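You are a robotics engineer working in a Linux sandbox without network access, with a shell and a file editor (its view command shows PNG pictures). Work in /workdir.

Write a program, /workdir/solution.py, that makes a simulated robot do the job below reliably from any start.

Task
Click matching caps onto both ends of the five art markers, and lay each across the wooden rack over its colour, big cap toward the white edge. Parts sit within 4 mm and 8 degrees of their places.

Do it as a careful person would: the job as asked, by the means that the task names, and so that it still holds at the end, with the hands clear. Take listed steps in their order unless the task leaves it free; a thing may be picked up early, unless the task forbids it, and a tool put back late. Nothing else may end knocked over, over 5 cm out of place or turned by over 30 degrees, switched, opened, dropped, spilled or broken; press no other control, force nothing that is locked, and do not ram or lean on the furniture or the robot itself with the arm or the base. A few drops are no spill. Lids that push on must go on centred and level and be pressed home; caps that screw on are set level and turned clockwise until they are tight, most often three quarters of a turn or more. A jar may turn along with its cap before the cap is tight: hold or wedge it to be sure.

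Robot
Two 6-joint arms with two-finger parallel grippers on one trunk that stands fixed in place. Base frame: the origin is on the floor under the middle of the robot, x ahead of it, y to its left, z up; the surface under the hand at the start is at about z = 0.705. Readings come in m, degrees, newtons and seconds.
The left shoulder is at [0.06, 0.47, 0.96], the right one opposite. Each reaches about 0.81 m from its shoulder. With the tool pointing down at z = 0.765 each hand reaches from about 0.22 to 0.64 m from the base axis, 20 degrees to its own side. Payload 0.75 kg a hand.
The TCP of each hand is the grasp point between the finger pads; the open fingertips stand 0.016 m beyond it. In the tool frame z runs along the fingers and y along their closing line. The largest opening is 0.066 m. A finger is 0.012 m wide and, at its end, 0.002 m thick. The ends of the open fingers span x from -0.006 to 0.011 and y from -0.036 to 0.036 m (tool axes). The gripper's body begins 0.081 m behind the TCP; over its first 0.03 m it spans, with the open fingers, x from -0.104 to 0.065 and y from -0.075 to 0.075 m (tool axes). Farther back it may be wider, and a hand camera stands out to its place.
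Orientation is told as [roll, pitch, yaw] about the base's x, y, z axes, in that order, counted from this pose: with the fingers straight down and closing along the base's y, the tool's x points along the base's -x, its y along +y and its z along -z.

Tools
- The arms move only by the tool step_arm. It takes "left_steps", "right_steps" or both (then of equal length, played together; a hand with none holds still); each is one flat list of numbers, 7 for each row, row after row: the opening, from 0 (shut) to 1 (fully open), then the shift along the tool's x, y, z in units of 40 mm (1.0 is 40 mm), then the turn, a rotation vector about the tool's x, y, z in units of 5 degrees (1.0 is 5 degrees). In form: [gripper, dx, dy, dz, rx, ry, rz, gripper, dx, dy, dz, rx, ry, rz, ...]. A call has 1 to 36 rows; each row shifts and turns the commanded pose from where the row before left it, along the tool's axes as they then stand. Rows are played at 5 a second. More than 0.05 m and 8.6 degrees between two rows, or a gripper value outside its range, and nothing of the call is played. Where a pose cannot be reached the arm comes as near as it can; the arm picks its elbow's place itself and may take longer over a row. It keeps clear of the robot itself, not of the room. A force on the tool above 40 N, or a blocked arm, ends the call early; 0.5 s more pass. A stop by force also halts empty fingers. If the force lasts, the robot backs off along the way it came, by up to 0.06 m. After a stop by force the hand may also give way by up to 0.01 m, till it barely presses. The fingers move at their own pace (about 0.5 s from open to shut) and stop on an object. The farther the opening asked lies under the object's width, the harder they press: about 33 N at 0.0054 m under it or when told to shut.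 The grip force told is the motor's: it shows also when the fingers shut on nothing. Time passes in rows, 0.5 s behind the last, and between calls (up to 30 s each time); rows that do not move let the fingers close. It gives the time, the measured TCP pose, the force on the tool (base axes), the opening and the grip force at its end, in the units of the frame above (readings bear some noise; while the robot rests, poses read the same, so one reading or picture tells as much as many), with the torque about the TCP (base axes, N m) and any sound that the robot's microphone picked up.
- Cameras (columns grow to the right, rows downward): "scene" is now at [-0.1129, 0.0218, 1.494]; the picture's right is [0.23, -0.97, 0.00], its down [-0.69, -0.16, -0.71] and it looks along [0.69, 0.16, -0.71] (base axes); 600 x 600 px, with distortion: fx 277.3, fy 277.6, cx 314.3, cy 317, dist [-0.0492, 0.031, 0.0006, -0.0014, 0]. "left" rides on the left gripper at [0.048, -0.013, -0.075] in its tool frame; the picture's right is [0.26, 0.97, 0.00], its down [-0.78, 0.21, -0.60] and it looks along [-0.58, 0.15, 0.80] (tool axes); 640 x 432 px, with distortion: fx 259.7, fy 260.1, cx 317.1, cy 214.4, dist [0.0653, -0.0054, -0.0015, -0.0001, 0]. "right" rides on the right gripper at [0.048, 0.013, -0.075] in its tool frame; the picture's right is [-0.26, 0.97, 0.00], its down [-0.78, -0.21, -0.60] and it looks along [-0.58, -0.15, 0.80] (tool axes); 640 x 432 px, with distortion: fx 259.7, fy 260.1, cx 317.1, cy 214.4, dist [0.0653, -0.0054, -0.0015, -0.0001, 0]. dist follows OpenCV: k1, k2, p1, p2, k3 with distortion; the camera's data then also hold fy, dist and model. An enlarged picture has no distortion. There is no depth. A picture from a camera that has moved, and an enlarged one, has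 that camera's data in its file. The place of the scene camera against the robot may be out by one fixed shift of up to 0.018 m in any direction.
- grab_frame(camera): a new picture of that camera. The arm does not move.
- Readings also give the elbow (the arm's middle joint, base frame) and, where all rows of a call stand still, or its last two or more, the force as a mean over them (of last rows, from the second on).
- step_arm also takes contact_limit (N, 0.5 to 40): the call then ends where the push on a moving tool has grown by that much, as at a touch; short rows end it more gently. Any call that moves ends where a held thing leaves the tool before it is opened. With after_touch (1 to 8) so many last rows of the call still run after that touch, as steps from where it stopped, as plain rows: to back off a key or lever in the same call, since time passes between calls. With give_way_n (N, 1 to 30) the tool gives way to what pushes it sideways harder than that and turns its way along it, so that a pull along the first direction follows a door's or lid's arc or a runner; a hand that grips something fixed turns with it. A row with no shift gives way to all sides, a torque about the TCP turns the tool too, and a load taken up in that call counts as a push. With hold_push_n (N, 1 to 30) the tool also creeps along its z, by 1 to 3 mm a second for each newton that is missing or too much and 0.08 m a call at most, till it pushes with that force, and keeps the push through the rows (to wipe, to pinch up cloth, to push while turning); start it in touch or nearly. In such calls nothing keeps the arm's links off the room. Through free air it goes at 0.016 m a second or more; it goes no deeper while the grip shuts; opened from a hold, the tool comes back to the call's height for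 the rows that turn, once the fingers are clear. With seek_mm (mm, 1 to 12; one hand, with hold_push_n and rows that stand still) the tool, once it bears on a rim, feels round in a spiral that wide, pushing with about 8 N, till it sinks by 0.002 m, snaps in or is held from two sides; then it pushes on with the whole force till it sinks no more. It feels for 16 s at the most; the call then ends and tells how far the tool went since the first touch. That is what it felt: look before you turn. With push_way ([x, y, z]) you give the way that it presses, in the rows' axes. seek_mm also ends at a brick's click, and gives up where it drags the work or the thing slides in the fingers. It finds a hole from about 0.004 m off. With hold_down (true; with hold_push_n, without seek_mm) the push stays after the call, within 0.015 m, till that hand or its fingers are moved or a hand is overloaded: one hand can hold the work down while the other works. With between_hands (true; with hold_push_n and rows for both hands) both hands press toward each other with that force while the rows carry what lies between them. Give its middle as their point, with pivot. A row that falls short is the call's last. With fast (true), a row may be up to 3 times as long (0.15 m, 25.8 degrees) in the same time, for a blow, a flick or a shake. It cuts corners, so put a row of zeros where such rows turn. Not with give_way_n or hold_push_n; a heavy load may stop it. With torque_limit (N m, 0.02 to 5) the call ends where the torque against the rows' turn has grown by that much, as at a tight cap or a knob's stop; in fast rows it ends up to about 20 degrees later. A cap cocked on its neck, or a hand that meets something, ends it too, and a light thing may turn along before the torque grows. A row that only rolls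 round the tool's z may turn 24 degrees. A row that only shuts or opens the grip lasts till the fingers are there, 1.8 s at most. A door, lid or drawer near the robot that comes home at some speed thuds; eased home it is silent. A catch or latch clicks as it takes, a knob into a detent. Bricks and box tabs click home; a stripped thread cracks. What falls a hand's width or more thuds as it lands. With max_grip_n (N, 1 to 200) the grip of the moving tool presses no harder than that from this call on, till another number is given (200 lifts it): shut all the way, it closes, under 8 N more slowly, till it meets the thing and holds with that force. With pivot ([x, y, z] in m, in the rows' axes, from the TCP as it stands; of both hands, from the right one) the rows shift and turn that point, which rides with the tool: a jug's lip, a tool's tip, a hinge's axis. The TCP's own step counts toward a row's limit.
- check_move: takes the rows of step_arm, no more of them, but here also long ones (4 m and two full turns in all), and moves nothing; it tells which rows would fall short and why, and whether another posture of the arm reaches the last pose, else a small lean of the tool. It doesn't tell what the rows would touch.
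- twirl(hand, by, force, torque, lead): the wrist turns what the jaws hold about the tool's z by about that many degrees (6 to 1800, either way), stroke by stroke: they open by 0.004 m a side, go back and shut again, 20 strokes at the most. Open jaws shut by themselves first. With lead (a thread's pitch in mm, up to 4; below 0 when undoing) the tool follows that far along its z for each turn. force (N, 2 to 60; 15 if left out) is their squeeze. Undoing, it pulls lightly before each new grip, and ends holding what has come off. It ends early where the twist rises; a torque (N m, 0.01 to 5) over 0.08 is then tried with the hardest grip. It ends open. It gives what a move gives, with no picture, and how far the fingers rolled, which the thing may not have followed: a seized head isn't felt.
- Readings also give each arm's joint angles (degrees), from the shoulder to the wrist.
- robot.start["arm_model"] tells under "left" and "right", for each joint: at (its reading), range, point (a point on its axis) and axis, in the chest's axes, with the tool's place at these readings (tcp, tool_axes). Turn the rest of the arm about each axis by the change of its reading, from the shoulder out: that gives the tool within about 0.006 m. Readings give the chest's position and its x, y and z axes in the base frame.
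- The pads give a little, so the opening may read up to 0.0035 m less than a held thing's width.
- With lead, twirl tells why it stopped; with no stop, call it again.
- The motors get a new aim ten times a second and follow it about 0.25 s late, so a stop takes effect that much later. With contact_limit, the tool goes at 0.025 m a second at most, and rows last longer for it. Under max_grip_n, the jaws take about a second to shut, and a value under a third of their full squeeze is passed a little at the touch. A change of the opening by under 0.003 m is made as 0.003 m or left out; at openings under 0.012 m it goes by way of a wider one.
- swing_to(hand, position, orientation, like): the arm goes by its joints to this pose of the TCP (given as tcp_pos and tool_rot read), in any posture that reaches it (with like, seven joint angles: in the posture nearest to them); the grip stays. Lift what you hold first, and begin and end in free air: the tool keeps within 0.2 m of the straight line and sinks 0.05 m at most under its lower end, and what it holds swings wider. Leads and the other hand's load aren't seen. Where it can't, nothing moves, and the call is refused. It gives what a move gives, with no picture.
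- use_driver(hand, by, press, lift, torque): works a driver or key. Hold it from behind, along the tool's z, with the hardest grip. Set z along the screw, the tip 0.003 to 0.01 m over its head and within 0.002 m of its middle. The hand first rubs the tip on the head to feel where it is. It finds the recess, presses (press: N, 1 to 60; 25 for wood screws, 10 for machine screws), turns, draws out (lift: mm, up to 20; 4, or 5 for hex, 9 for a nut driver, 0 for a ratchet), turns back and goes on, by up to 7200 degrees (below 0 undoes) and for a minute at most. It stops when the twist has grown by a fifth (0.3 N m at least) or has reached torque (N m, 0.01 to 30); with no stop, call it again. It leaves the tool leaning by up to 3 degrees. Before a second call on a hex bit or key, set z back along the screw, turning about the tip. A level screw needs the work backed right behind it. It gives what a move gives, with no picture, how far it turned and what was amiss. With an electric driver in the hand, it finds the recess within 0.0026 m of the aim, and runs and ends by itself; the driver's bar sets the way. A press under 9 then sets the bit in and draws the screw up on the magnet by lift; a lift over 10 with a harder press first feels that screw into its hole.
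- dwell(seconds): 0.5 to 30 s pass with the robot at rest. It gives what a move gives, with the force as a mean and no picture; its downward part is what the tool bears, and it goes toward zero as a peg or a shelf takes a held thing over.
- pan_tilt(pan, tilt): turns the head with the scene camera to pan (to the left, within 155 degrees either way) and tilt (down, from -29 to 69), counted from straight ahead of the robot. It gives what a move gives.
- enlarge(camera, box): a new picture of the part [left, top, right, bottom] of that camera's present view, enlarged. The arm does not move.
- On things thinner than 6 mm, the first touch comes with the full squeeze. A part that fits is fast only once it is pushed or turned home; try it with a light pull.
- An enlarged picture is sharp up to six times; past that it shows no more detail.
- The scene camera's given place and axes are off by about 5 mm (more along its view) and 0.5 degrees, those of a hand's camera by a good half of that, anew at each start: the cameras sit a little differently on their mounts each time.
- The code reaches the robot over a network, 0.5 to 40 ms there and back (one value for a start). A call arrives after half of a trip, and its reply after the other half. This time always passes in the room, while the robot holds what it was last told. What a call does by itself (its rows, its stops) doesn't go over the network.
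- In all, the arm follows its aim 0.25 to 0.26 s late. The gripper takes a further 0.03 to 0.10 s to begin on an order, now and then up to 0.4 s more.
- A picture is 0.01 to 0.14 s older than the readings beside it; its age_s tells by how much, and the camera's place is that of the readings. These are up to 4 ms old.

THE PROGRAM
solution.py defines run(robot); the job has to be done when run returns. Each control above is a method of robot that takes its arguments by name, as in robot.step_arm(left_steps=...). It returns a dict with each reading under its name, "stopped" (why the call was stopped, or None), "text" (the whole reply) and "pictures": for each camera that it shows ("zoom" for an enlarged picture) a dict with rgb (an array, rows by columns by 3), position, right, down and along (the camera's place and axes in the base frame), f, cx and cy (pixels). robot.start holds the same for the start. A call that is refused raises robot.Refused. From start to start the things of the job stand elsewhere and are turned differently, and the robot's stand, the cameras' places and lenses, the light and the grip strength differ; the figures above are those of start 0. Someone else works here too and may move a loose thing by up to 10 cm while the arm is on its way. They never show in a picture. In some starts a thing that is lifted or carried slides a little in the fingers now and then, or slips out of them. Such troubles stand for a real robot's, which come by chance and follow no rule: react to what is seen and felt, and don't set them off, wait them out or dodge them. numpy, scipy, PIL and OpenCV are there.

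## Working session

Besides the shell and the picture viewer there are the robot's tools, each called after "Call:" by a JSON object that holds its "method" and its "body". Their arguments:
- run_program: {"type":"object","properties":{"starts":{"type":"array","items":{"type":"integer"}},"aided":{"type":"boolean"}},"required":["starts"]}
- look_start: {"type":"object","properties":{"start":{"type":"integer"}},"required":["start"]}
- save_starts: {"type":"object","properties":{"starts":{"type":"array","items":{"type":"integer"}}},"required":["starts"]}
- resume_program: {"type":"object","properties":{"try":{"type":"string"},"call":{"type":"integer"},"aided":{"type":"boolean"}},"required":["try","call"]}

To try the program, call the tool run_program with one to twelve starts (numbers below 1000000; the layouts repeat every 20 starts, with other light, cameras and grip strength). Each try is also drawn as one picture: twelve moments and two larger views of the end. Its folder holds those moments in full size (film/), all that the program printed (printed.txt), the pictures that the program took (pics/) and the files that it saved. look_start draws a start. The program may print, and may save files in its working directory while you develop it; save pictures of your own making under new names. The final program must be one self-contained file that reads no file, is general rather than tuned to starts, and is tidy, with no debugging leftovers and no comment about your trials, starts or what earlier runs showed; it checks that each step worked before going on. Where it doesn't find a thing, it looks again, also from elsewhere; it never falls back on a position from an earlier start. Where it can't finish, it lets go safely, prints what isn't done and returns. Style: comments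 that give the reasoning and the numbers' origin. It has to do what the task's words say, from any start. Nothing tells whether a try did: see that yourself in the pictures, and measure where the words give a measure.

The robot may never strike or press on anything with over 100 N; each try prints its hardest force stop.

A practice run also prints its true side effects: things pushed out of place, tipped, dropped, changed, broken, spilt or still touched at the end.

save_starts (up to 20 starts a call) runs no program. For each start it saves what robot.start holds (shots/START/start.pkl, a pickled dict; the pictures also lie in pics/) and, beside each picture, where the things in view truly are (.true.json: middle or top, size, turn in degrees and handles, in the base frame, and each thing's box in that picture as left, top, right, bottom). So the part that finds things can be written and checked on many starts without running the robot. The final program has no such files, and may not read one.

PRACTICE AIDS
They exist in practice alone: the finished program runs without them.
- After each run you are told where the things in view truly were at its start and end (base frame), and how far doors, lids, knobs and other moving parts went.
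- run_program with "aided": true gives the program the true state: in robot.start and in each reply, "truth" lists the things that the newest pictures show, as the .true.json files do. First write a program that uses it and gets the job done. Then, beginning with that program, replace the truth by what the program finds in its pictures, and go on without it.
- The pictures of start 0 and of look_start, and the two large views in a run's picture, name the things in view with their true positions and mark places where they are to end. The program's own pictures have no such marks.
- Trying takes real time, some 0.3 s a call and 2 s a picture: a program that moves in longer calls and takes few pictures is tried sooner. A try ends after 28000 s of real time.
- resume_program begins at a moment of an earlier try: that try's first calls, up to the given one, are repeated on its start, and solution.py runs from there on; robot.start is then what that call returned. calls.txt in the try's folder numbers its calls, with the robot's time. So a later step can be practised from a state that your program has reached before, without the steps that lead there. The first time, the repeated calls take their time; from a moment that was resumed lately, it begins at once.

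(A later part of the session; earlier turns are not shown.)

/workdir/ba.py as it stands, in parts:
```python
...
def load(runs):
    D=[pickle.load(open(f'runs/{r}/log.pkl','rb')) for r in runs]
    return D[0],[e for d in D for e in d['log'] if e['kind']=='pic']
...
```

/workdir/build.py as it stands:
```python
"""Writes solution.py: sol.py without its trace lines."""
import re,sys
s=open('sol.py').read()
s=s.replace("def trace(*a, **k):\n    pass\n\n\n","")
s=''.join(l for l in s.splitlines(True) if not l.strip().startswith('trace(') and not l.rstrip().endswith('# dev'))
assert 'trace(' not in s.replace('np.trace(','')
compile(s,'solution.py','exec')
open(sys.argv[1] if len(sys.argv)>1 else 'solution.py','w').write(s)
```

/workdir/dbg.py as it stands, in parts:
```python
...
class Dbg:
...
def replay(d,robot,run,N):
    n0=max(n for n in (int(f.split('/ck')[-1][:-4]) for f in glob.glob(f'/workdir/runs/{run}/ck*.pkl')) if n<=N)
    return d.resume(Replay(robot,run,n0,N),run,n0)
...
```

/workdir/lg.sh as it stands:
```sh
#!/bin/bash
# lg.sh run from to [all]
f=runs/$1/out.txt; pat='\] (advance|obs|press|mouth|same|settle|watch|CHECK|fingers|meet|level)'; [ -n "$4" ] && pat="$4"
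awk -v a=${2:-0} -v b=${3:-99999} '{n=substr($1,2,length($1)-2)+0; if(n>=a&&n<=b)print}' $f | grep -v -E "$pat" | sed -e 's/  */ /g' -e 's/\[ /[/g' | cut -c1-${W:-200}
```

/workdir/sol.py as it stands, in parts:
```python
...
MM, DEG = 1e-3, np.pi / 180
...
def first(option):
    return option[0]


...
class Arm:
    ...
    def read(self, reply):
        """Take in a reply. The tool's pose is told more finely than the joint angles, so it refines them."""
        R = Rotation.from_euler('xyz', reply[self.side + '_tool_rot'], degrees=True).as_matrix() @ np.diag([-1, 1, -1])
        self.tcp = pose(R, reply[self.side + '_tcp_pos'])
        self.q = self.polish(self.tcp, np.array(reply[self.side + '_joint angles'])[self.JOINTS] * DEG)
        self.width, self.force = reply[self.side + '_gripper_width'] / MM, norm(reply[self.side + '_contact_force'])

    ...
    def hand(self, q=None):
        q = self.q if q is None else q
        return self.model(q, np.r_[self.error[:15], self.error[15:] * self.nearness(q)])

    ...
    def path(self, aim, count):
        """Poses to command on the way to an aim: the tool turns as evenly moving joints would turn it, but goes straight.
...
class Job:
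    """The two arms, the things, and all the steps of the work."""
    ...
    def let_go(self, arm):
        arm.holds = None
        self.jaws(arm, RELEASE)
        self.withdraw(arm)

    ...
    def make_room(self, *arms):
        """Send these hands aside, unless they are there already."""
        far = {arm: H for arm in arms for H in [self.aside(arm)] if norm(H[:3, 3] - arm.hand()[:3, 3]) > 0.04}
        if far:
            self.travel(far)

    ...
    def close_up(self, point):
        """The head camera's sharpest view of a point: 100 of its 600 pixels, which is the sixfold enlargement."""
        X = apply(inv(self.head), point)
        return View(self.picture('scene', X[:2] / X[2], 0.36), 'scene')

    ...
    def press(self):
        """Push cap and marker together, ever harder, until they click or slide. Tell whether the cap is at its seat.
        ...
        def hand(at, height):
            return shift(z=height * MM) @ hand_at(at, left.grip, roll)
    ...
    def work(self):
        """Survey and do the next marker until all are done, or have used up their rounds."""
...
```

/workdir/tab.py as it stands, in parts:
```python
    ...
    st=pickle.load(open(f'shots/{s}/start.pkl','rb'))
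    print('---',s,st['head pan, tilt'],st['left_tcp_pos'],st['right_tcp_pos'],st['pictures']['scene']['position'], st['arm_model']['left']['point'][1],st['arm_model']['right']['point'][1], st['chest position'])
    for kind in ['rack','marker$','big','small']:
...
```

Call:
{"method": "run_program", "body": {"starts": [515,510,513,503], "aided": true}}

```text
start 515: the program ran to its end; ended at 2777 s after 1479 calls; force stops 0; side effects: none; picture: runs/049_start515/film.png
truly, at the start (base frame, m): wooden marker rack middle [0.459, 0.076, 0.726], turned -1.0 degrees; red art marker middle [0.572, 0.295, 0.721], turned 79.0 degrees; yellow art marker middle [0.481, 0.29, 0.721], turned 88.0 degrees; green art marker middle [0.42, 0.275, 0.721], turned 80.0 degrees; blue art marker middle [0.629, 0.28, 0.721], turned 86.0 degrees; purple art marker middle [0.527, 0.27, 0.721], turned 84.0 degrees; big red art marker cap middle [0.52, -0.083, 0.722], turned 85.0 degrees; small red art marker cap middle [0.46, -0.191, 0.721], turned 104.0 degrees; big yellow art marker cap middle [0.414, -0.088, 0.722], turned 74.0 degrees; small yellow art marker cap middle [0.618, -0.195, 0.721], turned 81.0 degrees; big green art marker cap middle [0.622, -0.088, 0.722], turned 88.0 degrees; small green art marker cap middle [0.517, -0.2, 0.721], turned 85.0 degrees; big blue art marker cap middle [0.472, -0.103, 0.722], turned 94.0 degrees; small blue art marker cap middle [0.563, -0.185, 0.721], turned 99.0 degrees; big purple art marker cap middle [0.565, -0.098, 0.722], turned 70.0 degrees; small purple art marker cap middle [0.416, -0.197, 0.721], turned 89.0 degrees
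truly, at the end (base frame, m): wooden marker rack middle [0.46, 0.076, 0.726], turned -2.0 degrees; red art marker middle [0.47, 0.139, 0.738], turned -152.0 degrees; yellow art marker middle [0.467, 0.107, 0.738], turned -92.0 degrees; green art marker middle [0.466, 0.075, 0.738], turned -92.0 degrees; blue art marker middle [0.415, 0.298, 0.722], turned 0.0 degrees; purple art marker middle [0.465, 0.011, 0.738], turned -171.0 degrees; big red art marker cap middle [0.518, 0.138, 0.738], turned 88.0 degrees; small red art marker cap middle [0.395, 0.141, 0.738], turned -92.0 degrees; big yellow art marker cap middle [0.515, 0.106, 0.738], turned 88.0 degrees; small yellow art marker cap middle [0.392, 0.109, 0.738], turned -92.0 degrees; big green art marker cap middle [0.514, 0.074, 0.738], turned 89.0 degrees; small green art marker cap middle [0.391, 0.077, 0.738], turned -92.0 degrees; big blue art marker cap middle [0.416, 0.348, 0.722], turned 0.0 degrees; small blue art marker cap middle [0.47, 0.042, 0.735], turned -71.0 degrees; big purple art marker cap middle [0.513, 0.01, 0.738], turned 88.0 degrees; small purple art marker cap middle [0.39, 0.013, 0.738], turned -92.0 degrees
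the purple marker cannot be put on the rack with this grasp: looking again
the small blue cap is not where it was: looking again
the small blue cap is not where it was: looking again
the small blue cap is not where it was: looking again
the small blue cap is not where it was: looking again
the small blue cap is not where it was: looking again
the small blue cap is not where it was: looking again
the small blue cap is not where it was: looking again
the small blue cap is not where it was: looking again
the small blue cap is not where it was: looking again
the small blue cap is not where it was: looking again
the small blue cap is not where it was: looking again
todo ['blue marker'] [('blue marker', {'big'})]
red marker: done
yellow marker: done
green marker: done
blue marker: not done: its small cap is not on, its big cap was not heard to click, it is not in its place on the rack
purple marker: done

start 510: the program ran to its end; ended at 2272 s after 1176 calls; force stops 0; side effects: none; picture: runs/049_start510/film.png
truly, at the start (base frame, m): wooden marker rack middle [0.407, 0.012, 0.726], turned 0.0 degrees; red art marker middle [0.522, 0.195, 0.721], turned 78.0 degrees; yellow art marker middle [0.431, 0.19, 0.721], turned 88.0 degrees; green art marker middle [0.37, 0.175, 0.721], turned 79.0 degrees; blue art marker middle [0.579, 0.18, 0.721], turned 86.0 degrees; purple art marker middle [0.477, 0.17, 0.721], turned 83.0 degrees; big red art marker cap middle [0.47, -0.183, 0.722], turned 85.0 degrees; small red art marker cap middle [0.41, -0.291, 0.721], turned 104.0 degrees; big yellow art marker cap middle [0.364, -0.188, 0.722], turned 73.0 degrees; small yellow art marker cap middle [0.568, -0.295, 0.721], turned 81.0 degrees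; big green art marker cap middle [0.573, -0.188, 0.722], turned 88.0 degrees; small green art marker cap middle [0.467, -0.3, 0.721], turned 85.0 degrees; big blue art marker cap middle [0.422, -0.202, 0.722], turned 94.0 degrees; small blue art marker cap middle [0.513, -0.285, 0.721], turned 99.0 degrees; big purple art marker cap middle [0.515, -0.198, 0.722], turned 69.0 degrees; small purple art marker cap middle [0.366, -0.297, 0.721], turned 89.0 degrees
truly, at the end (base frame, m): wooden marker rack middle [0.409, 0.015, 0.726], turned 1.0 degrees; red art marker middle [0.414, 0.079, 0.738], turned -89.0 degrees; yellow art marker middle [0.415, 0.047, 0.738], turned -89.0 degrees; green art marker middle [0.414, 0.015, 0.738], turned 149.0 degrees; blue art marker middle [0.416, -0.017, 0.738], turned 124.0 degrees; purple art marker middle [0.417, -0.049, 0.738], turned -178.0 degrees; big red art marker cap middle [0.462, 0.08, 0.738], turned -88.0 degrees; small red art marker cap middle [0.339, 0.077, 0.738], turned -89.0 degrees; big yellow art marker cap middle [0.463, 0.048, 0.738], turned 91.0 degrees; small yellow art marker cap middle [0.34, 0.045, 0.738], turned -89.0 degrees; big green art marker cap middle [0.462, 0.016, 0.738], turned 91.0 degrees; small green art marker cap middle [0.339, 0.013, 0.738], turned -89.0 degrees; big blue art marker cap middle [0.464, -0.016, 0.738], turned 91.0 degrees; small blue art marker cap middle [0.341, -0.019, 0.738], turned -89.0 degrees; big purple art marker cap middle [0.465, -0.048, 0.738], turned 91.0 degrees; small purple art marker cap middle [0.342, -0.051, 0.738], turned -89.0 degrees
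the purple marker cannot be put on the rack with this grasp: looking again
todo [] []
red marker: done
yellow marker: done
green marker: done
blue marker: done
purple marker: done

start 513: the program ran to its end; ended at 2259 s after 1193 calls; force stops 0; side effects: none; picture: runs/049_start513/film.png
truly, at the start (base frame, m): wooden marker rack middle [0.524, 0.059, 0.726], turned -152.0 degrees; red art marker middle [0.572, 0.295, 0.721], turned 88.0 degrees; yellow art marker middle [0.481, 0.29, 0.721], turned 97.0 degrees; green art marker middle [0.42, 0.275, 0.721], turned 89.0 degrees; blue art marker middle [0.629, 0.28, 0.721], turned 95.0 degrees; purple art marker middle [0.527, 0.27, 0.721], turned 93.0 degrees; big red art marker cap middle [0.52, -0.083, 0.722], turned 96.0 degrees; small red art marker cap middle [0.46, -0.191, 0.721], turned 105.0 degrees; big yellow art marker cap middle [0.414, -0.088, 0.722], turned 85.0 degrees; small yellow art marker cap middle [0.618, -0.195, 0.721], turned 82.0 degrees; big green art marker cap middle [0.622, -0.088, 0.722], turned 99.0 degrees; small green art marker cap middle [0.517, -0.2, 0.721], turned 86.0 degrees; big blue art marker cap middle [0.472, -0.103, 0.722], turned 106.0 degrees; small blue art marker cap middle [0.563, -0.185, 0.721], turned 100.0 degrees; big purple art marker cap middle [0.565, -0.098, 0.722], turned 81.0 degrees; small purple art marker cap middle [0.416, -0.197, 0.721], turned 90.0 degrees
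truly, at the end (base frame, m): wooden marker rack middle [0.524, 0.059, 0.726], turned -152.0 degrees; red art marker middle [0.548, -0.001, 0.738], turned -62.0 degrees; yellow art marker middle [0.533, 0.027, 0.738], turned 118.0 degrees; green art marker middle [0.519, 0.056, 0.738], turned -62.0 degrees; blue art marker middle [0.503, 0.084, 0.738], turned 118.0 degrees; purple art marker middle [0.488, 0.112, 0.738], turned -62.0 degrees; big red art marker cap middle [0.505, -0.023, 0.738], turned -62.0 degrees; small red art marker cap middle [0.614, 0.034, 0.738], turned 118.0 degrees; big yellow art marker cap middle [0.49, 0.005, 0.738], turned -62.0 degrees; small yellow art marker cap middle [0.599, 0.062, 0.738], turned 118.0 degrees; big green art marker cap middle [0.476, 0.033, 0.738], turned -62.0 degrees; small green art marker cap middle [0.585, 0.091, 0.738], turned 118.0 degrees; big blue art marker cap middle [0.46, 0.061, 0.738], turned -62.0 degrees; small blue art marker cap middle [0.569, 0.118, 0.738], turned 118.0 degrees; big purple art marker cap middle [0.445, 0.09, 0.738], turned -62.0 degrees; small purple art marker cap middle [0.554, 0.147, 0.738], turned 118.0 degrees
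the red marker cannot be put on the rack with this grasp: looking again
todo [] []
red marker: done
yellow marker: done
green marker: done
blue marker: done
purple marker: done

start 503: the program ran to its end; ended at 2395 s after 1262 calls; force stops 0; side effects: none; picture: runs/049_start503/film.png
truly, at the start (base frame, m): wooden marker rack middle [0.33, 0.159, 0.726], turned 23.0 degrees; red art marker middle [0.473, 0.365, 0.721], turned 74.0 degrees; yellow art marker middle [0.383, 0.362, 0.721], turned 83.0 degrees; green art marker middle [0.321, 0.347, 0.721], turned 75.0 degrees; blue art marker middle [0.531, 0.35, 0.721], turned 81.0 degrees; purple art marker middle [0.428, 0.341, 0.721], turned 79.0 degrees; big red art marker cap middle [0.417, -0.012, 0.722], turned 79.0 degrees; small red art marker cap middle [0.356, -0.119, 0.721], turned 103.0 degrees; big yellow art marker cap middle [0.311, -0.016, 0.722], turned 69.0 degrees; small yellow art marker cap middle [0.514, -0.125, 0.721], turned 80.0 degrees; big green art marker cap middle [0.52, -0.018, 0.722], turned 82.0 degrees; small green art marker cap middle [0.413, -0.129, 0.721], turned 84.0 degrees; big blue art marker cap middle [0.369, -0.031, 0.722], turned 89.0 degrees; small blue art marker cap middle [0.46, -0.115, 0.721], turned 98.0 degrees; big purple art marker cap middle [0.462, -0.027, 0.722], turned 65.0 degrees; small purple art marker cap middle [0.312, -0.125, 0.721], turned 88.0 degrees
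truly, at the end (base frame, m): wooden marker rack middle [0.331, 0.157, 0.726], turned 23.0 degrees; red art marker middle [0.314, 0.22, 0.738], turned -67.0 degrees; yellow art marker middle [0.325, 0.19, 0.738], turned -67.0 degrees; green art marker middle [0.338, 0.16, 0.738], turned -94.0 degrees; blue art marker middle [0.349, 0.13, 0.738], turned 113.0 degrees; purple art marker middle [0.362, 0.101, 0.738], turned -93.0 degrees; big red art marker cap middle [0.358, 0.238, 0.738], turned -67.0 degrees; small red art marker cap middle [0.245, 0.19, 0.738], turned -67.0 degrees; big yellow art marker cap middle [0.369, 0.208, 0.738], turned 113.0 degrees; small yellow art marker cap middle [0.256, 0.16, 0.738], turned -67.0 degrees; big green art marker cap middle [0.382, 0.179, 0.738], turned 113.0 degrees; small green art marker cap middle [0.269, 0.131, 0.738], turned -67.0 degrees; big blue art marker cap middle [0.393, 0.149, 0.738], turned 113.0 degrees; small blue art marker cap middle [0.28, 0.101, 0.738], turned -67.0 degrees; big purple art marker cap middle [0.406, 0.12, 0.738], turned 113.0 degrees; small purple art marker cap middle [0.293, 0.072, 0.738], turned -67.0 degrees
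the green marker cannot be put on the rack with this grasp: looking again
the red marker cannot be put on the rack with this grasp: looking again
todo [] []
red marker: done
yellow marker: done
green marker: done
blue marker: done
purple marker: done
```

```bash
cd /workdir && W=210 ./lg.sh 049_start515 395 640 '\] (advance|obs|press|mouth|same|settle|watch|fingers|meet|level |call|in_sight|stances)' | head -90
```

```text
[399] lay_down blue marker 274 0.945100914121872 0.0 (array([0.53, 0.31, 0.72]), array([0., 1.]))
[400] SOUND thud
[401] level_way 44 4
[422] locate blue marker [0.68 0.63 0.49 0.46 0.38] True [529.04 307.25 721.5 ] moved [-0.82 -1.42 0. -0. -0.02 -1.1 ]
[422] CHECKPOINT
[422] misfit [inf inf inf inf 0.01]
[422] plan blue marker left 0.2 tilt 5 way 1 roll 0
[426] sight blue marker 0.88 [-0.03 0.21 -0.01 0. -0.02 0.12]
[432] level_way 29 1
[434] plan small blue cap right 0.4 tilt -10 way 1 roll 5
[439] sight small blue cap 0.0 [0. 0. 0. 0. 0. 0.]
[439] PRINT the small blue cap is not where it was: looking again
[452] locate red marker [0.13 0.13 0.13 0.14 0.14 0.12 0.12 0.13 0.13] False [345.94 422. 721.5 ] moved [-94.01 -234.33 -0.07 -0. -0.04 2.96]
[452] locate yellow marker [0.49 0.12 0.12 0.13 0.13 0.12 0.12 0.12 0.12] False [481.92 312.38 721.51] moved [-0.02 -0.07 -0. -0. -0. -0.02]
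[452] locate small blue cap [-0.2 0.5 0.32 0.04] False [487.17 48.96 720.7 ] moved [-241.28 -42.48 -0.04 -0.01 -0.01 94.48]
[452] CHECKPOINT
[452] misfit [inf inf inf inf 0.02]
[455] locate small blue cap [0.05] False [570.69 -181.36 720.69] moved [0. 0. 0. 0. 0. 0.]
[458] locate small blue cap [0.05] False [570.69 -181.36 720.69] moved [0. 0. 0. 0. 0. 0.]
[461] locate small blue cap [0.05 0.26] False [451. 53.79 720.7 ] moved [-252.3 -77.28 -0.05 -0.01 -0.01 79.03]
[464] locate small blue cap [0.05 0.56 0.56 0.19] True [504.09 56.57 720.7 ] moved [-245.86 -24.51 -0.05 -0.01 -0.01 97.84]
[470] sight small blue cap 0.34 [-15.92 0.34 16.98 -0. 0.14 0.85]
[470] PRINT the small blue cap is not where it was: looking again
[483] locate red marker [0.12 0.13 0.13 0.14 0.14 0.11 0.11 0.12 0.12] False [346. 416. 721.5] moved [-88.02 -234. -0.07 0.06 -0. -176.84]
[483] locate yellow marker [0.5 0.13 0.13 0.13 0.13 0.11 0.11 0.12 0.12] True [481.96 312.39 721.51] moved [-0.02 -0.04 0. 0. -0. 0.04]
[483] locate small blue cap [0.24 0.5 0.33 0.05] False [487.25 49. 720.55] moved [-18.34 -2.06 -0.15 -0.08 -0.75 -3.43]
[483] lay_down blue marker 272 0.453240983081109 0.0 (array([0.53, 0.27, 0.72]), array([0., 1.]))
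[483] level_way 35 1
[497] CHECKPOINT
[497] misfit [inf inf inf inf 0.06]
[500] locate small blue cap [-0.2 0.16 0.2 ] False [458.93 45.22 721.27] moved [-46.46 2.98 0.57 -0.11 -1.07 -16.7 ]
[503] locate small blue cap [-0.2 0.34 0.49] False [526.38 314. 725.38] moved [99.85 238.32 4.69 0.76 -1.04 70.57]
[506] locate small blue cap [-0.2 0.11 0.12] False [522.9 231.17 717.13] moved [71.24 160.51 -3.57 -0. -0.02 -0.16]
[509] locate small blue cap [0.59 0.1 0.54 0.16 0.85] True [495.26 49.46 725.03] moved [-10.57 -4.07 4.33 -0.08 -0.8 -4.91]
[515] sight small blue cap 0.37 [-10.9 3.73 12.17 0. -0.07 4.86]
[515] PRINT the small blue cap is not where it was: looking again
[528] locate small blue cap [0.31 0.27 0.5 0.29] False [487.22 48.95 720.57] moved [-8.01 1.3 -4.35 0.02 0.12 1.98]
[528] CHECKPOINT
[528] misfit [inf inf inf inf 0.03]
[531] locate small blue cap [0.05 0.38 0.05] False [539.23 229.43 726.9 ] moved [82.96 165.66 0.84 1.97 -0.09 169.65]
[534] locate small blue cap [0.05 0.31 0.43] False [529.1 314.07 723.7 ] moved [91.9 250.43 -2.4 1.06 0.04 74.63]
[537] locate small blue cap [0.05 0.13 0.17] False [523.8 230.11 717.32] moved [67.94 169.76 -8.52 0.11 0.93 10.2 ]
[546] sight small blue cap 0.37 [-1.86 3.98 7.49 0. -0.13 6.06]
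[546] PRINT the small blue cap is not where it was: looking again
[559] locate small blue cap [0.36 0.29 0.51 0.32] False [487.19 49.03 720.76] moved [-5.54 0.84 -5.92 0.04 1.01 1.74]
[559] CHECKPOINT
[559] misfit [inf inf inf inf 0.03]
[559] plan green marker left 0.0 tilt 5 way 1 roll 0
[563] sight green marker 0.87 [0.14 0.35 -0. -0. 0. 0.11]
[571] plan big green cap right 6.5 tilt 20 way 1 roll -25
[576] sight big green cap 1.0 [-0.19 0.73 0. 0. -0. 0.14]
[622] SOUND snap
[623] clicked big green cap 1 -3.9
[630] plan small green cap right 0.0 tilt 0 way 1 roll 0
[634] sight small green cap 1.0 [-0.25 -0.04 -0.01 0. -0. 0.17]
```

```bash
cd /workdir && W=210 ./lg.sh 049_start515 372 404 'xxxx' | cut -c1-170; sed -n 394,404p runs/049_start515/calls.txt | cut -c1-150; python3 - <<'E'
import pickle,sys
sys.path.insert(0,'.')
from dbg import *
L=pickle.load(open('runs/049_start515/log.pkl','rb'))
arm=L['arms'][0]
g=[e for e in L['log'] if e['kind']=='pic' and e['n']<400][-1]['grip']['left']
for e in L['log']:
    if 385<e['n']<408 and e['kind']=='call':
        H=arm.hand(e['q']['left']); M=H@g; R=L['arms'][1].hand(e['q']['right'])
        print(e['n'],e['r']['clock'],M[:3,3]/MM,'axis',M[:3,0],'R',R[:3,3]/MM,e['r']['right_gripper_width'],e['r'].get('heard'))
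E
```

```text
[373] obs left [1.07 0.17 0.71 -0.09 -0.21 -0.17] right [0.47 -0.51 -0.08 0.18 -0.19 -0.09] <blue marker> [0.1 -0.03 0.22 -4.46 0.5 ] l108/140 r9/34 s108/198 <small blue 
[373] obs left [0.69 -0.63 -0.48 0.03 -0.04 0.01] right [-0.07 0.47 -0.07 0. 0.01 0.01] <blue marker> [-0. 0. -0. 0.04 -0.01] l107/140 r13/33 s108/198 <small blue cap> [0
[373] watch [34.3 2.4 -6.45] [-0.37 -4.88]
[373] in_sight 15 32 113 198
[374] advance 29 [28.56 0.06 -0.09] [-0.22 -0.57]
[375] advance 26.0 [25.74 0.17 -0.4 ] [-0.1 0.13]
[376] advance 23.0 [21.79 1.04 0.07] [0.09 0.08]
[377] advance 20.0 [21.03 0.85 -0.42] [0.4 -0.08]
[380] obs left [0.23 0.13 -0.24 0.02 -0.05 0. ] right [0.68 0.6 -0.61 0.01 -0.04 -0.03] <blue marker> [0.03 -0.06 -0.07 0.13 -0.03] l95/129 r42/58 s103/198 <small blue ca
[380] watch [20.92 0.76 -0.16] [0.21 0.01]
[380] in_sight 42 58 107 198
[381] advance 19.0 [19.64 -0.36 0.23] [0.13 -0.04]
[382] advance 16.25 [17.09 0.26 1.55] [-0.3 0.08]
[383] advance 13.5 [13.45 -0.41 0.01] [0. 0.19]
[384] advance 10.75 [12.01 0.22 -0.48] [-0. -0.12]
[385] advance 8.0 [10.3 -0.06 0.08] [0.01 -0.11]
[388] obs left [-0.25 0.04 -0.3 0.01 -0.05 0. ] right [-0.2 0.07 -0. 0. 0.02 0.06] <blue marker> [-0.03 0.03 0.09 -0.22 -0.04] l84/138 r43/76 s97/198 <small blue cap> [-0
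[388] watch [10.31 0.13 -0.25] [-0.43 -0.53]
[388] in_sight 46 76 102 198
[389] advance 7 [8.39 -0.39 0.58] [-0.39 0.29]
[390] press 3.0 [1.53 -0.22 0.43] [0.28 0.36] [-2.6, 1.1, 0.2] [3.7, 1.9, -1.8]
[391] press 6.0 [1.16 -0.21 0.44] [0.3 0.35] [-4.4, 0.6, -0.4] [10.1, 6.2, -1.2]
[392] press 9.0 [1.04 0.17 -0.2 ] [0.46 0.3 ] [-9.7, 0.7, -0.1] [8.8, -0.1, -0.7]
[393] press 12.0 [0.96 0.32 -0.56] [0.11 0.03] [-12.4, -0.1, -0.3] [11.3, 0.2, 0.3]
[394] clicked small blue cap 0 1.0
[399] lay_down blue marker 274 0.945100914121872 0.0 (array([0.53, 0.31, 0.72]), array([0., 1.]))
[400] SOUND thud
[401] level_way 44 4
394 731.4 s step_arm
395 732.7 s step_arm
396 733.8 s step_arm
397 735.2 s step_arm
398 736.5 s step_arm
399 738.0 s step_arm
400 747.4 s step_arm
401 748.1 s swing_to
402 756.4 s step_arm
403 760.1 s step_arm
404 765.0 s step_arm
389 724.4 [358.25  16.88 798.1 ] axis [-1.   -0.08 -0.05] R [427.57  14.27 811.56] 0.013 None
390 725.8 [359.83  19.23 797.36] axis [-1.   -0.08 -0.05] R [422.47  16.09 810.15] 0.013 None
391 727.1 [360.34  19.23 797.57] axis [-1.   -0.08 -0.05] R [422.61  16.03 810.36] 0.013 None
392 728.5 [359.81  19.13 797.88] axis [-1.   -0.07 -0.05] R [422.06  15.67 809.85] 0.013 None
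393 729.8 [360.3   19.2  798.42] axis [-1.   -0.08 -0.04] R [422.47  15.6  809.86] 0.013 None
394 731.4 [359.87  19.82 798.2 ] axis [-1.   -0.07 -0.05] R [422.43  15.81 810.36] 0.013 None
395 732.7 [359.96  19.82 798.3 ] axis [-1.   -0.07 -0.04] R [422.44  16.   810.66] 0.027 None
396 733.8 [360.17  19.82 798.39] axis [-1.   -0.07 -0.05] R [421.07  13.75 813.44] 0.027 None
397 735.2 [360.37  19.72 798.6 ] axis [-1.   -0.07 -0.05] R [420.47  10.12 820.71] 0.027 None
398 736.5 [360.58  19.62 798.8 ] axis [-1.   -0.07 -0.05] R [418.95   3.01 831.25] 0.027 None
399 738.0 [360.68  19.62 798.9 ] axis [-1.   -0.07 -0.05] R [414.77 -17.02 861.05] 0.027 None
400 747.4 [360.99  19.41 799.31] axis [-1.   -0.07 -0.05] R [ 296.58 -499.87  948.23] 0.027 thud
401 748.1 [360.99  19.41 799.31] axis [-1.   -0.07 -0.05] R [ 296.28 -499.78  948.44] 0.027 None
402 756.4 [363.73 174.39 851.07] axis [-0.96  0.27 -0.03] R [ 297.3  -500.18  950.25] 0.027 None
403 760.1 [386.14 288.88 821.1 ] axis [-0.88  0.48 -0.03] R [ 297.5  -500.27  950.74] 0.027 None
404 765.0 [406.12 292.6  881.92] axis [-0.51  0.86 -0.04] R [ 297.7  -500.16  950.84] 0.027 None
405 771.2 [525.38 307.92 784.44] axis [-0.01  1.    0.01] R [ 297.8  -500.17  951.24] 0.027 None
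406 771.9 [525.68 307.72 784.44] axis [-0.01  1.    0.01] R [ 297.8  -500.16  951.23] 0.027 None
407 773.5 [527.3  307.24 757.27] axis [0. 1. 0.] R [ 297.8  -500.26  951.33] 0.027 None
```

```bash
cd /workdir && cat mkres.py; cat > solution.py <<'E'
import sys; sys.path.insert(0,'/workdir')
from dbg import *
def run(robot):
    L=pickle.load(open('/workdir/runs/049_start515/log.pkl','rb'))
    j=pickle.load(open('/workdir/runs/049_start515/ck422.pkl','rb')); j.robot=robot
    log={e['n']:e for e in L['log']}
    for a in j.arms: a.read(robot.start); a.aim=log[394]['aim'][a.side].copy(); a.opening=0
    ims=[]
    def shot(tag):
        v=j.close_up(np.array([0.42,0.02,0.8])); im=cv2.resize(v.raw[...,::-1],(400,400)); cv2.putText(im,tag,(5,25),0,0.8,(0,255,255),2); ims.append(im)
    call=j.call
    def c(control,**k):
        if control=='step_arm' and len(k.get('right_steps',[]))>7*12:
            r=k['right_steps']
            for i in range(0,len(r),7*3):
                rep=call(control,right_steps=r[i:i+21]); print(i//7,rep.get('heard'),rep['right_tcp_pos'],rep['right_tool_rot'])
                if i<7*14: shot(f'row {i//7+3}')
            return rep
        rep=call(control,**k); print(control,rep.get('heard')); shot(control); return rep
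    j.call=c
    shot('0'); j.let_go(j.right); j.make_room(j.right)
    ims+= [ims[0]*0]*(-len(ims)%4)
    cv2.imwrite('/workdir/m.png' if 0 else 'seq.png',np.vstack([np.hstack(ims[i:i+4]) for i in range(0,len(ims),4)]))
E
```

```text
# mkres.py run N : solution.py that replays a run's log up to call N and goes on live
import sys
run,N=sys.argv[1],int(sys.argv[2]); cap=int(sys.argv[3]) if len(sys.argv)>3 else N+400
open('solution.py','w').write(f'''import sys; sys.path.insert(0,'/workdir')
from dbg import *
def run(robot):
    d=Dbg(); j=replay(d,robot,'{run}',{N}); ck=d.check; sv=Job.survey; first=[1]
    def survey(self):
        if first: first.pop()
        else: sv(self)
    Job.survey=survey
    def check(job):
        ck(job)
        if d.n>{cap}: raise Done
    d.check=check
    try:
        j.work(); print('todo',[str(m) for m in j.todo()],[(str(m),m.slack) for m in j.markers if m.slack])
    except Done: print('CAPPED')
    finally: d.save(j)
''')
```

Call:
{"method": "resume_program", "body": {"try": "049_start515", "call": 394, "aided": true}}

```text
start 515: the program ran to its end; ended at 754 s after 30 calls; force stops 0; side effects: art blue is still touched; picture: runs/050_start515/film.png
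truly, at the start (base frame, m): wooden marker rack middle [0.459, 0.076, 0.726], turned -1.0 degrees; red art marker middle [0.572, 0.295, 0.721], turned 79.0 degrees; yellow art marker middle [0.481, 0.29, 0.721], turned 88.0 degrees; green art marker middle [0.42, 0.275, 0.721], turned 80.0 degrees; blue art marker middle [0.629, 0.28, 0.721], turned 86.0 degrees; purple art marker middle [0.527, 0.27, 0.721], turned 84.0 degrees; big red art marker cap middle [0.52, -0.083, 0.722], turned 85.0 degrees; small red art marker cap middle [0.46, -0.191, 0.721], turned 104.0 degrees; big yellow art marker cap middle [0.414, -0.088, 0.722], turned 74.0 degrees; small yellow art marker cap middle [0.618, -0.195, 0.721], turned 81.0 degrees; big green art marker cap middle [0.622, -0.088, 0.722], turned 88.0 degrees; small green art marker cap middle [0.517, -0.2, 0.721], turned 85.0 degrees; big blue art marker cap middle [0.472, -0.103, 0.722], turned 94.0 degrees; small blue art marker cap middle [0.563, -0.185, 0.721], turned 99.0 degrees; big purple art marker cap middle [0.565, -0.098, 0.722], turned 70.0 degrees; small purple art marker cap middle [0.416, -0.197, 0.721], turned 89.0 degrees
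truly, at the end (base frame, m): wooden marker rack middle [0.459, 0.076, 0.726], turned -1.0 degrees; red art marker middle [0.572, 0.295, 0.721], turned 76.0 degrees; yellow art marker middle [0.481, 0.29, 0.721], turned 85.0 degrees; green art marker middle [0.42, 0.275, 0.721], turned 77.0 degrees; blue art marker middle [0.343, 0.014, 0.799], turned -82.0 degrees; purple art marker middle [0.465, 0.012, 0.738], turned 148.0 degrees; big red art marker cap middle [0.52, -0.083, 0.723], turned -175.0 degrees; small red art marker cap middle [0.46, -0.191, 0.721], turned -164.0 degrees; big yellow art marker cap middle [0.414, -0.088, 0.723], turned 174.0 degrees; small yellow art marker cap middle [0.618, -0.195, 0.721], turned 174.0 degrees; big green art marker cap middle [0.623, -0.088, 0.723], turned -172.0 degrees; small green art marker cap middle [0.517, -0.2, 0.721], turned 178.0 degrees; big blue art marker cap middle [0.293, 0.011, 0.796], turned -56.0 degrees; small blue art marker cap middle [0.42, 0.02, 0.801], turned 96.0 degrees; big purple art marker cap middle [0.513, 0.01, 0.738], turned 89.0 degrees; small purple art marker cap middle [0.39, 0.013, 0.738], turned -91.0 degrees
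step_arm None
step_arm None
step_arm None
step_arm None
step_arm None
0 None [0.4093, -0.0551, 0.8735] [45.5, -6.3, -7.3]
3 None [0.398, -0.1006, 0.8844] [43.2, -7.9, -5.7]
6 None [0.3866, -0.1461, 0.8944] [39.8, -9.2, -3.9]
9 None [0.3744, -0.1916, 0.9045] [36.3, -9.7, -3.0]
12 None [0.3624, -0.2387, 0.9139] [31.9, -9.6, -2.2]
15 None [0.3496, -0.2831, 0.9226] [27.2, -9.5, -1.6]
18 None [0.3387, -0.3291, 0.93] [22.2, -8.4, -1.2]
21 None [0.3266, -0.3749, 0.937] [17.1, -6.5, -2.1]
24 None [0.314, -0.4207, 0.9428] [11.6, -4.4, -3.4]
27 None [0.2981, -0.4666, 0.946] [6.1, -1.3, -5.6]
30 None [0.2901, -0.4977, 0.9496] [2.4, 0.3, -7.4]
33 None [0.2904, -0.4978, 0.9499] [2.4, 0.3, -7.4]
swing_to None
```

```bash
cd /workdir && ls runs/050_start515 && cat runs/050_start515/calls.txt | tail -32 | head -12
```

```text
calls.txt
film
film.png
pics
printed.txt
seq.png
solution.py
393 729.8 s step_arm
394 731.4 s step_arm
395 731.5 s enlarge
396 732.9 s step_arm
397 732.9 s enlarge
398 734.2 s step_arm
399 734.2 s enlarge
400 735.7 s step_arm
401 735.7 s enlarge
402 737.1 s step_arm
403 737.1 s enlarge
404 738.8 s step_arm
```

View /workdir/runs/050_start515/seq.png

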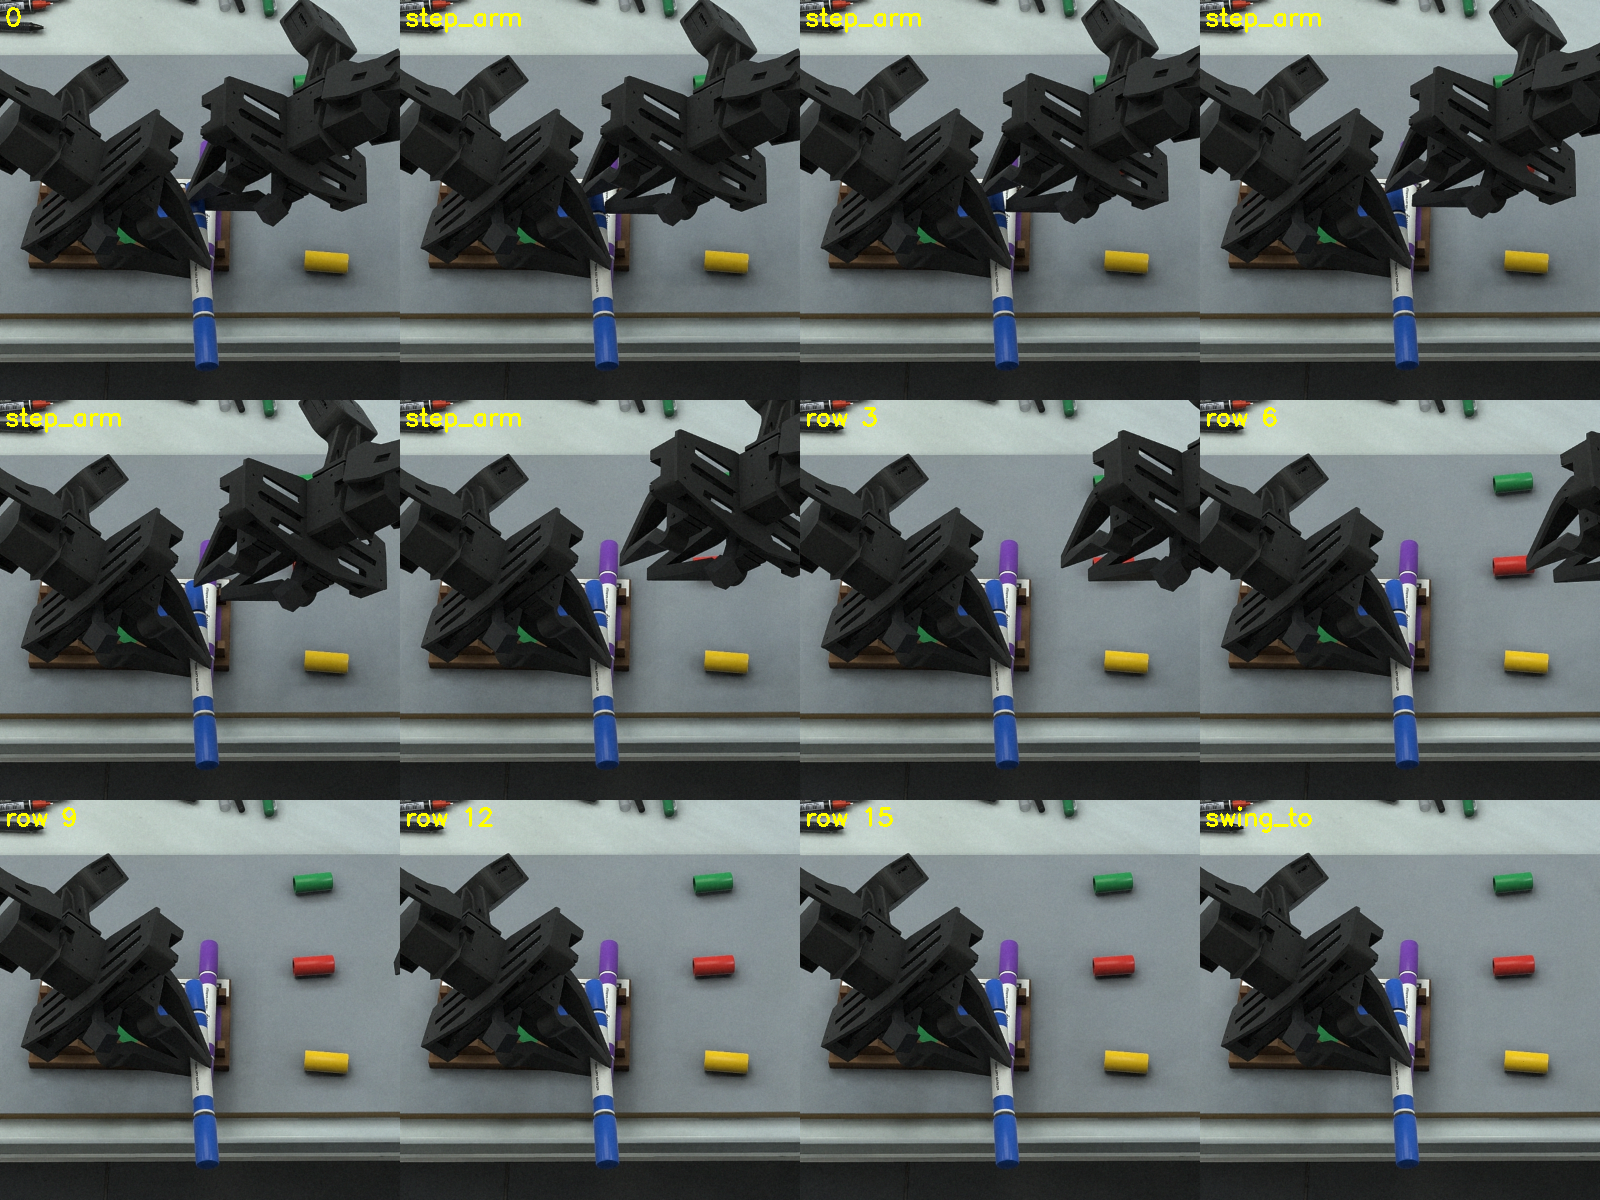

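```bash
cd /workdir && cat > solution.py <<'E'
import sys; sys.path.insert(0,'/workdir')
from dbg import *
def run(robot):
    d=Dbg(False); j=replay(d,robot,'049_start515',394); call=Job.call; sv=Job.survey; first=[1]
    def survey(self):
        if first: first.pop()
        else: sv(self)
    Job.survey=survey
    def c(self,control,**k):
        r=call(self,control,**k)
        if d.n>394: print(d.n,r['clock'],len(k.get('right_steps',[]))//7,len(k.get('left_steps',[]))//7,r['right_tcp_pos'],r.get('heard'))
        if d.n>=400: self.close_up(np.array([0.44,0.02,0.78])); raise Done
        return r
    Job.call=c
    try: j.work()
    except Done: pass
E
```

```text
(no output)
```

Call:
{"method": "resume_program", "body": {"try": "049_start515", "call": 394, "aided": true}}

```text
start 515: the program crashed; ended at 731 s after 0 calls; force stops 0; side effects: art blue is still touched; art blue/tail cap is still touched; picture: runs/051_start515/film.png
truly, at the start (base frame, m): wooden marker rack middle [0.459, 0.076, 0.726], turned -1.0 degrees; red art marker middle [0.572, 0.295, 0.721], turned 79.0 degrees; yellow art marker middle [0.481, 0.29, 0.721], turned 88.0 degrees; green art marker middle [0.42, 0.275, 0.721], turned 80.0 degrees; blue art marker middle [0.629, 0.28, 0.721], turned 86.0 degrees; purple art marker middle [0.527, 0.27, 0.721], turned 84.0 degrees; big red art marker cap middle [0.52, -0.083, 0.722], turned 85.0 degrees; small red art marker cap middle [0.46, -0.191, 0.721], turned 104.0 degrees; big yellow art marker cap middle [0.414, -0.088, 0.722], turned 74.0 degrees; small yellow art marker cap middle [0.618, -0.195, 0.721], turned 81.0 degrees; big green art marker cap middle [0.622, -0.088, 0.722], turned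 88.0 degrees; small green art marker cap middle [0.517, -0.2, 0.721], turned 85.0 degrees; big blue art marker cap middle [0.472, -0.103, 0.722], turned 94.0 degrees; small blue art marker cap middle [0.563, -0.185, 0.721], turned 99.0 degrees; big purple art marker cap middle [0.565, -0.098, 0.722], turned 70.0 degrees; small purple art marker cap middle [0.416, -0.197, 0.721], turned 89.0 degrees
truly, at the end (base frame, m): wooden marker rack middle [0.459, 0.076, 0.726], turned -1.0 degrees; red art marker middle [0.572, 0.295, 0.721], turned 76.0 degrees; yellow art marker middle [0.481, 0.29, 0.721], turned 85.0 degrees; green art marker middle [0.42, 0.275, 0.721], turned 77.0 degrees; blue art marker middle [0.342, 0.014, 0.797], turned -82.0 degrees; purple art marker middle [0.465, 0.012, 0.738], turned 148.0 degrees; small red art marker cap middle [0.46, -0.191, 0.721], turned -164.0 degrees; big yellow art marker cap middle [0.414, -0.088, 0.723], turned 174.0 degrees; big green art marker cap middle [0.623, -0.088, 0.723], turned -172.0 degrees; small green art marker cap middle [0.517, -0.2, 0.721], turned 178.0 degrees; big blue art marker cap middle [0.291, 0.011, 0.795], turned -56.0 degrees; small blue art marker cap middle [0.418, 0.02, 0.801], turned 92.0 degrees; big purple art marker cap middle [0.513, 0.01, 0.738], turned 89.0 degrees; small purple art marker cap middle [0.39, 0.013, 0.738], turned -91.0 degrees; grey craft board middle [0.52, 0.08, 0.709], turned -90.0 degrees; small black marker cap middle [0.752, -0.02, 0.709], turned -76.0 degrees
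the right hand has not arrived
Traceback (most recent call last):
  File "solution.py", line 15, in run
    try: j.work()
         ~~~~~~^^
  File "/workdir/sol.py", line 1845, in work
    self.finish(marker)
    ~~~~~~~~~~~^^^^^^^^
  File "/workdir/sol.py", line 1798, in finish
    self.click()
    ~~~~~~~~~~^^
  File "/workdir/sol.py", line 1628, in click
    if (self.gap < GUIDE[cap.kind] + 3 or self.slide_on()) and self.press():
                                          ~~~~~~~~~~~~~^^
  File "/workdir/sol.py", line 1580, in slide_on
    self.advance(NIB[kind] + 7)
    ~~~~~~~~~~~~^^^^^^^^^^^^^^^
  File "/workdir/sol.py", line 1483, in advance
    self.correct(self.arms, lambda left, right: (self.offset(left, right) - aim) / scale)
    ~~~~~~~~~~~~^^^^^^^^^^^^^^^^^^^^^^^^^^^^^^^^^^^^^^^^^^^^^^^^^^^^^^^^^^^^^^^^^^^^^^^^^
  File "/workdir/sol.py", line 940, in correct
    self.go(dict(zip(arms, (q + step).reshape(-1, 6))), speed=4 * MM, rest=1)
    ~~~~~~~^^^^^^^^^^^^^^^^^^^^^^^^^^^^^^^^^^^^^^^^^^^^^^^^^^^^^^^^^^^^^^^^^^
  File "/workdir/sol.py", line 902, in go
    self.drive({arm: arm.q + arm.lead(arm.q, way[arm]) for arm in goals},
    ~~~~~~~~~~^^^^^^^^^^^^^^^^^^^^^^^^^^^^^^^^^^^^^^^^^^^^^^^^^^^^^^^^^^^
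  File "/workdir/sol.py", line 873, in drive
    if stop := self.play({arm: r[i:i + 36] for arm, r in rows.items()}):
               ~~~~~~~~~^^^^^^^^^^^^^^^^^^^^^^^^^^^^^^^^^^^^^^^^^^^^^^^
  File "/workdir/sol.py", line 849, in play
    reply = self.call('step_arm', **{arm.side + '_steps': r.ravel().tolist() for arm, r in rows.items()})
  File "solution.py", line 10, in c
    r=call(self,control,**k)
  File "/workdir/sol.py", line 839, in call
    reply = self.ask(control, **arguments)
  File "/workdir/sol.py", line 833, in ask
    reply = getattr(self.robot, control)(**arguments)
  File "/workdir/dbg.py", line 90, in f
    assert (e['kind']=='pic')==(name in('enlarge','grab_frame')),(s.n,name)
           ^^^^^^^^^^^^^^^^^^^^^^^^^^^^^^^^^^^^^^^^^^^^^^^^^^^^^
AssertionError: (350, 'step_arm')
```

```bash
cd /workdir && cat > solution.py <<'E'
import sys; sys.path.insert(0,'/workdir')
from dbg import *
def run(robot):
    d=Dbg(False); j=replay(d,robot,'049_start515',394); call=Job.call; sv=Job.survey; first=[1]; full=sol.FORCES; press=Job.press
    def survey(self):
        if first: first.pop()
        else: sv(self)
    Job.survey=survey
    def weak(self):
        sol.FORCES=np.array([3,6,9,12.])
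        try: return press(self)
        except TypeError: return True
        finally: sol.FORCES=full
    Job.press=weak
    def c(self,control,**k):
        r=call(self,control,**k)
        if d.n>394: print(d.n,r['clock'],len(k.get('right_steps',[]))//7,len(k.get('left_steps',[]))//7,r['right_tcp_pos'],r.get('heard'))
        if d.n>=400: self.close_up(np.array([0.44,0.02,0.78])); raise Done
        return r
    Job.call=c
    try: j.work()
    except Done: pass
E
```

```text
(no output)
```

Call:
{"method": "resume_program", "body": {"try": "049_start515", "call": 394, "aided": true}}

```text
start 515: the program ran to its end; ended at 759 s after 7 calls; force stops 0; side effects: art blue is still touched; picture: runs/052_start515/film.png
truly, at the start (base frame, m): wooden marker rack middle [0.459, 0.076, 0.726], turned -1.0 degrees; red art marker middle [0.572, 0.295, 0.721], turned 79.0 degrees; yellow art marker middle [0.481, 0.29, 0.721], turned 88.0 degrees; green art marker middle [0.42, 0.275, 0.721], turned 80.0 degrees; blue art marker middle [0.629, 0.28, 0.721], turned 86.0 degrees; purple art marker middle [0.527, 0.27, 0.721], turned 84.0 degrees; big red art marker cap middle [0.52, -0.083, 0.722], turned 85.0 degrees; small red art marker cap middle [0.46, -0.191, 0.721], turned 104.0 degrees; big yellow art marker cap middle [0.414, -0.088, 0.722], turned 74.0 degrees; small yellow art marker cap middle [0.618, -0.195, 0.721], turned 81.0 degrees; big green art marker cap middle [0.622, -0.088, 0.722], turned 88.0 degrees; small green art marker cap middle [0.517, -0.2, 0.721], turned 85.0 degrees; big blue art marker cap middle [0.472, -0.103, 0.722], turned 94.0 degrees; small blue art marker cap middle [0.563, -0.185, 0.721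], turned 99.0 degrees; big purple art marker cap middle [0.565, -0.098, 0.722], turned 70.0 degrees; small purple art marker cap middle [0.416, -0.197, 0.721], turned 89.0 degrees
truly, at the end (base frame, m): wooden marker rack middle [0.459, 0.076, 0.726], turned -1.0 degrees; red art marker middle [0.572, 0.295, 0.721], turned 76.0 degrees; yellow art marker middle [0.481, 0.29, 0.721], turned 85.0 degrees; green art marker middle [0.42, 0.275, 0.721], turned 77.0 degrees; blue art marker middle [0.343, 0.014, 0.799], turned -83.0 degrees; purple art marker middle [0.465, 0.012, 0.738], turned 148.0 degrees; big red art marker cap middle [0.52, -0.083, 0.723], turned -175.0 degrees; small red art marker cap middle [0.46, -0.191, 0.721], turned -164.0 degrees; big yellow art marker cap middle [0.414, -0.088, 0.723], turned 174.0 degrees; small yellow art marker cap middle [0.618, -0.195, 0.721], turned 174.0 degrees; big green art marker cap middle [0.623, -0.088, 0.723], turned -172.0 degrees; small green art marker cap middle [0.517, -0.2, 0.721], turned 178.0 degrees; big blue art marker cap middle [0.293, 0.011, 0.796], turned -46.0 degrees; small blue art marker cap middle [0.42, 0.019, 0.801], turned 95.0 degrees; big purple art marker cap middle [0.513, 0.01, 0.738], turned 89.0 degrees; small purple art marker cap middle [0.39, 0.013, 0.738], turned -91.0 degrees
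395 744.6 3 0 [0.4257, 0.0061, 0.8149] None
396 745.7 3 0 [0.4249, 0.0049, 0.818] None
397 747.1 4 0 [0.4236, -0.0005, 0.8252] None
398 748.4 4 0 [0.4222, -0.0063, 0.8351] None
399 749.9 5 0 [0.4166, -0.0265, 0.8661] None
400 758.9 36 0 [0.2897, -0.4983, 0.9491] None
```

```bash
cd /workdir && python3 build.py && cp solution.py old/solution_f4.py && wc -l solution.py && awk 'length>130' solution.py | cut -c1-170; python3 -m pyflakes solution.py 2>&1 | head; grep -n -E "open\(|import |pickle|dbg|# dev|trace" solution.py; grep -n "def stands" -A34 solution.py
```

```text
1851 solution.py
python3.13: No module named pyflakes
14:from contextlib import suppress
15:from itertools import product
17:import cv2
18:import numpy as np
19:from scipy.linalg import block_diag
20:from scipy.ndimage import gaussian_filter1d
21:from scipy.sparse.csgraph import dijkstra
22:from scipy.spatial.distance import cdist
23:from scipy.spatial.transform import Rotation
1183:        if len(views) == 1 and np.trace(blocks[arms[0]][:3, :3]) > (6 * MM) ** 2:
1301:    def stands(self):
1302-        """Free spots where the right hand can press on a marker that the left holds upright, the easiest first.
1303-        Each is (strain, place, the left hand's roll, the right hand's lean and spin)."""
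1304-        left, right = self.arms
1305-        low, found = footing(left.holds)[0], []
1306-        for place, roll in product(self.places(), np.array([-30, 0, 30]) * DEG):
1307-            H = hand_at(standing(place, low, 90 * DEG), left.grip, roll)
1308-            if self.strain(left, H) < HARD and self.room_for(place[None, :3, 3]) > LEEWAY:
1309-                top = place[:3, 3] + UP * 2 * sum(HALF.values()) * MM
1310-                strain, *stance = min((self.effort(right, poke(top, H, lean, spin)) + lean / (15 * DEG), lean, spin)
1311-                                      for lean, spin in product((15 * DEG, 30 * DEG), (-90 * DEG, 90 * DEG)))
1312-                found.append((strain + (roll / (30 * DEG)) ** 2, place, roll, stance))
1313-        return sorted(found, key=first)
1314-
1315-    def raising(self, marker, low):
1316-        """The easiest way to stand the marker up: its poses on the way, the left hand's roll, and the right hand's stance.
1317-        A loose lower cap would fall off in the air, so then the marker rises with that cap close to the mat.
1318-        Lying flat, it may be out of reach or over the rack, so it may also swing round that cap as it rises."""
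1319-        rises, best = np.arange(10 if low in marker.slack else 50, 91, 20) * DEG, [2 * HARD]
1320-        for strain, place, roll, stance in self.stands():
1321-            for swing in (0, -0.7, 0.7, -1.4, 1.4):
1322-                cost = strain + swing ** 2
1323-                stages = [standing(place @ turn(z=swing * (90 * DEG - rise)), low, rise) for rise in rises]
1324-                if cost < best[0] and (gap := self.room_for(np.vstack([apply(at, marker.axis(15)) for at in stages]))) > LEEWAY:
1325-                    cost += max(self.strain(self.left, hand_at(at, self.left.grip, roll), 2 * RADIUS['marker']) for at in stages)
1326-                    best = min(best, [cost + max(30 - gap / MM, 0) ** 2 / 100, stages, roll, stance], key=first)
1327-        strain, *plan = best
1328-        if not plan:
1329-            raise Trouble(f'there is no room to stand the {marker} up')
1330-        return plan
1331-
1332-    # ------------------------------------------------------------ handling
1333-
1334-    def peek(self, arm, thing):
1335-        """Look at a thing and its neighbours from beyond one end; at a cap, until it is clear which end is open."""
```

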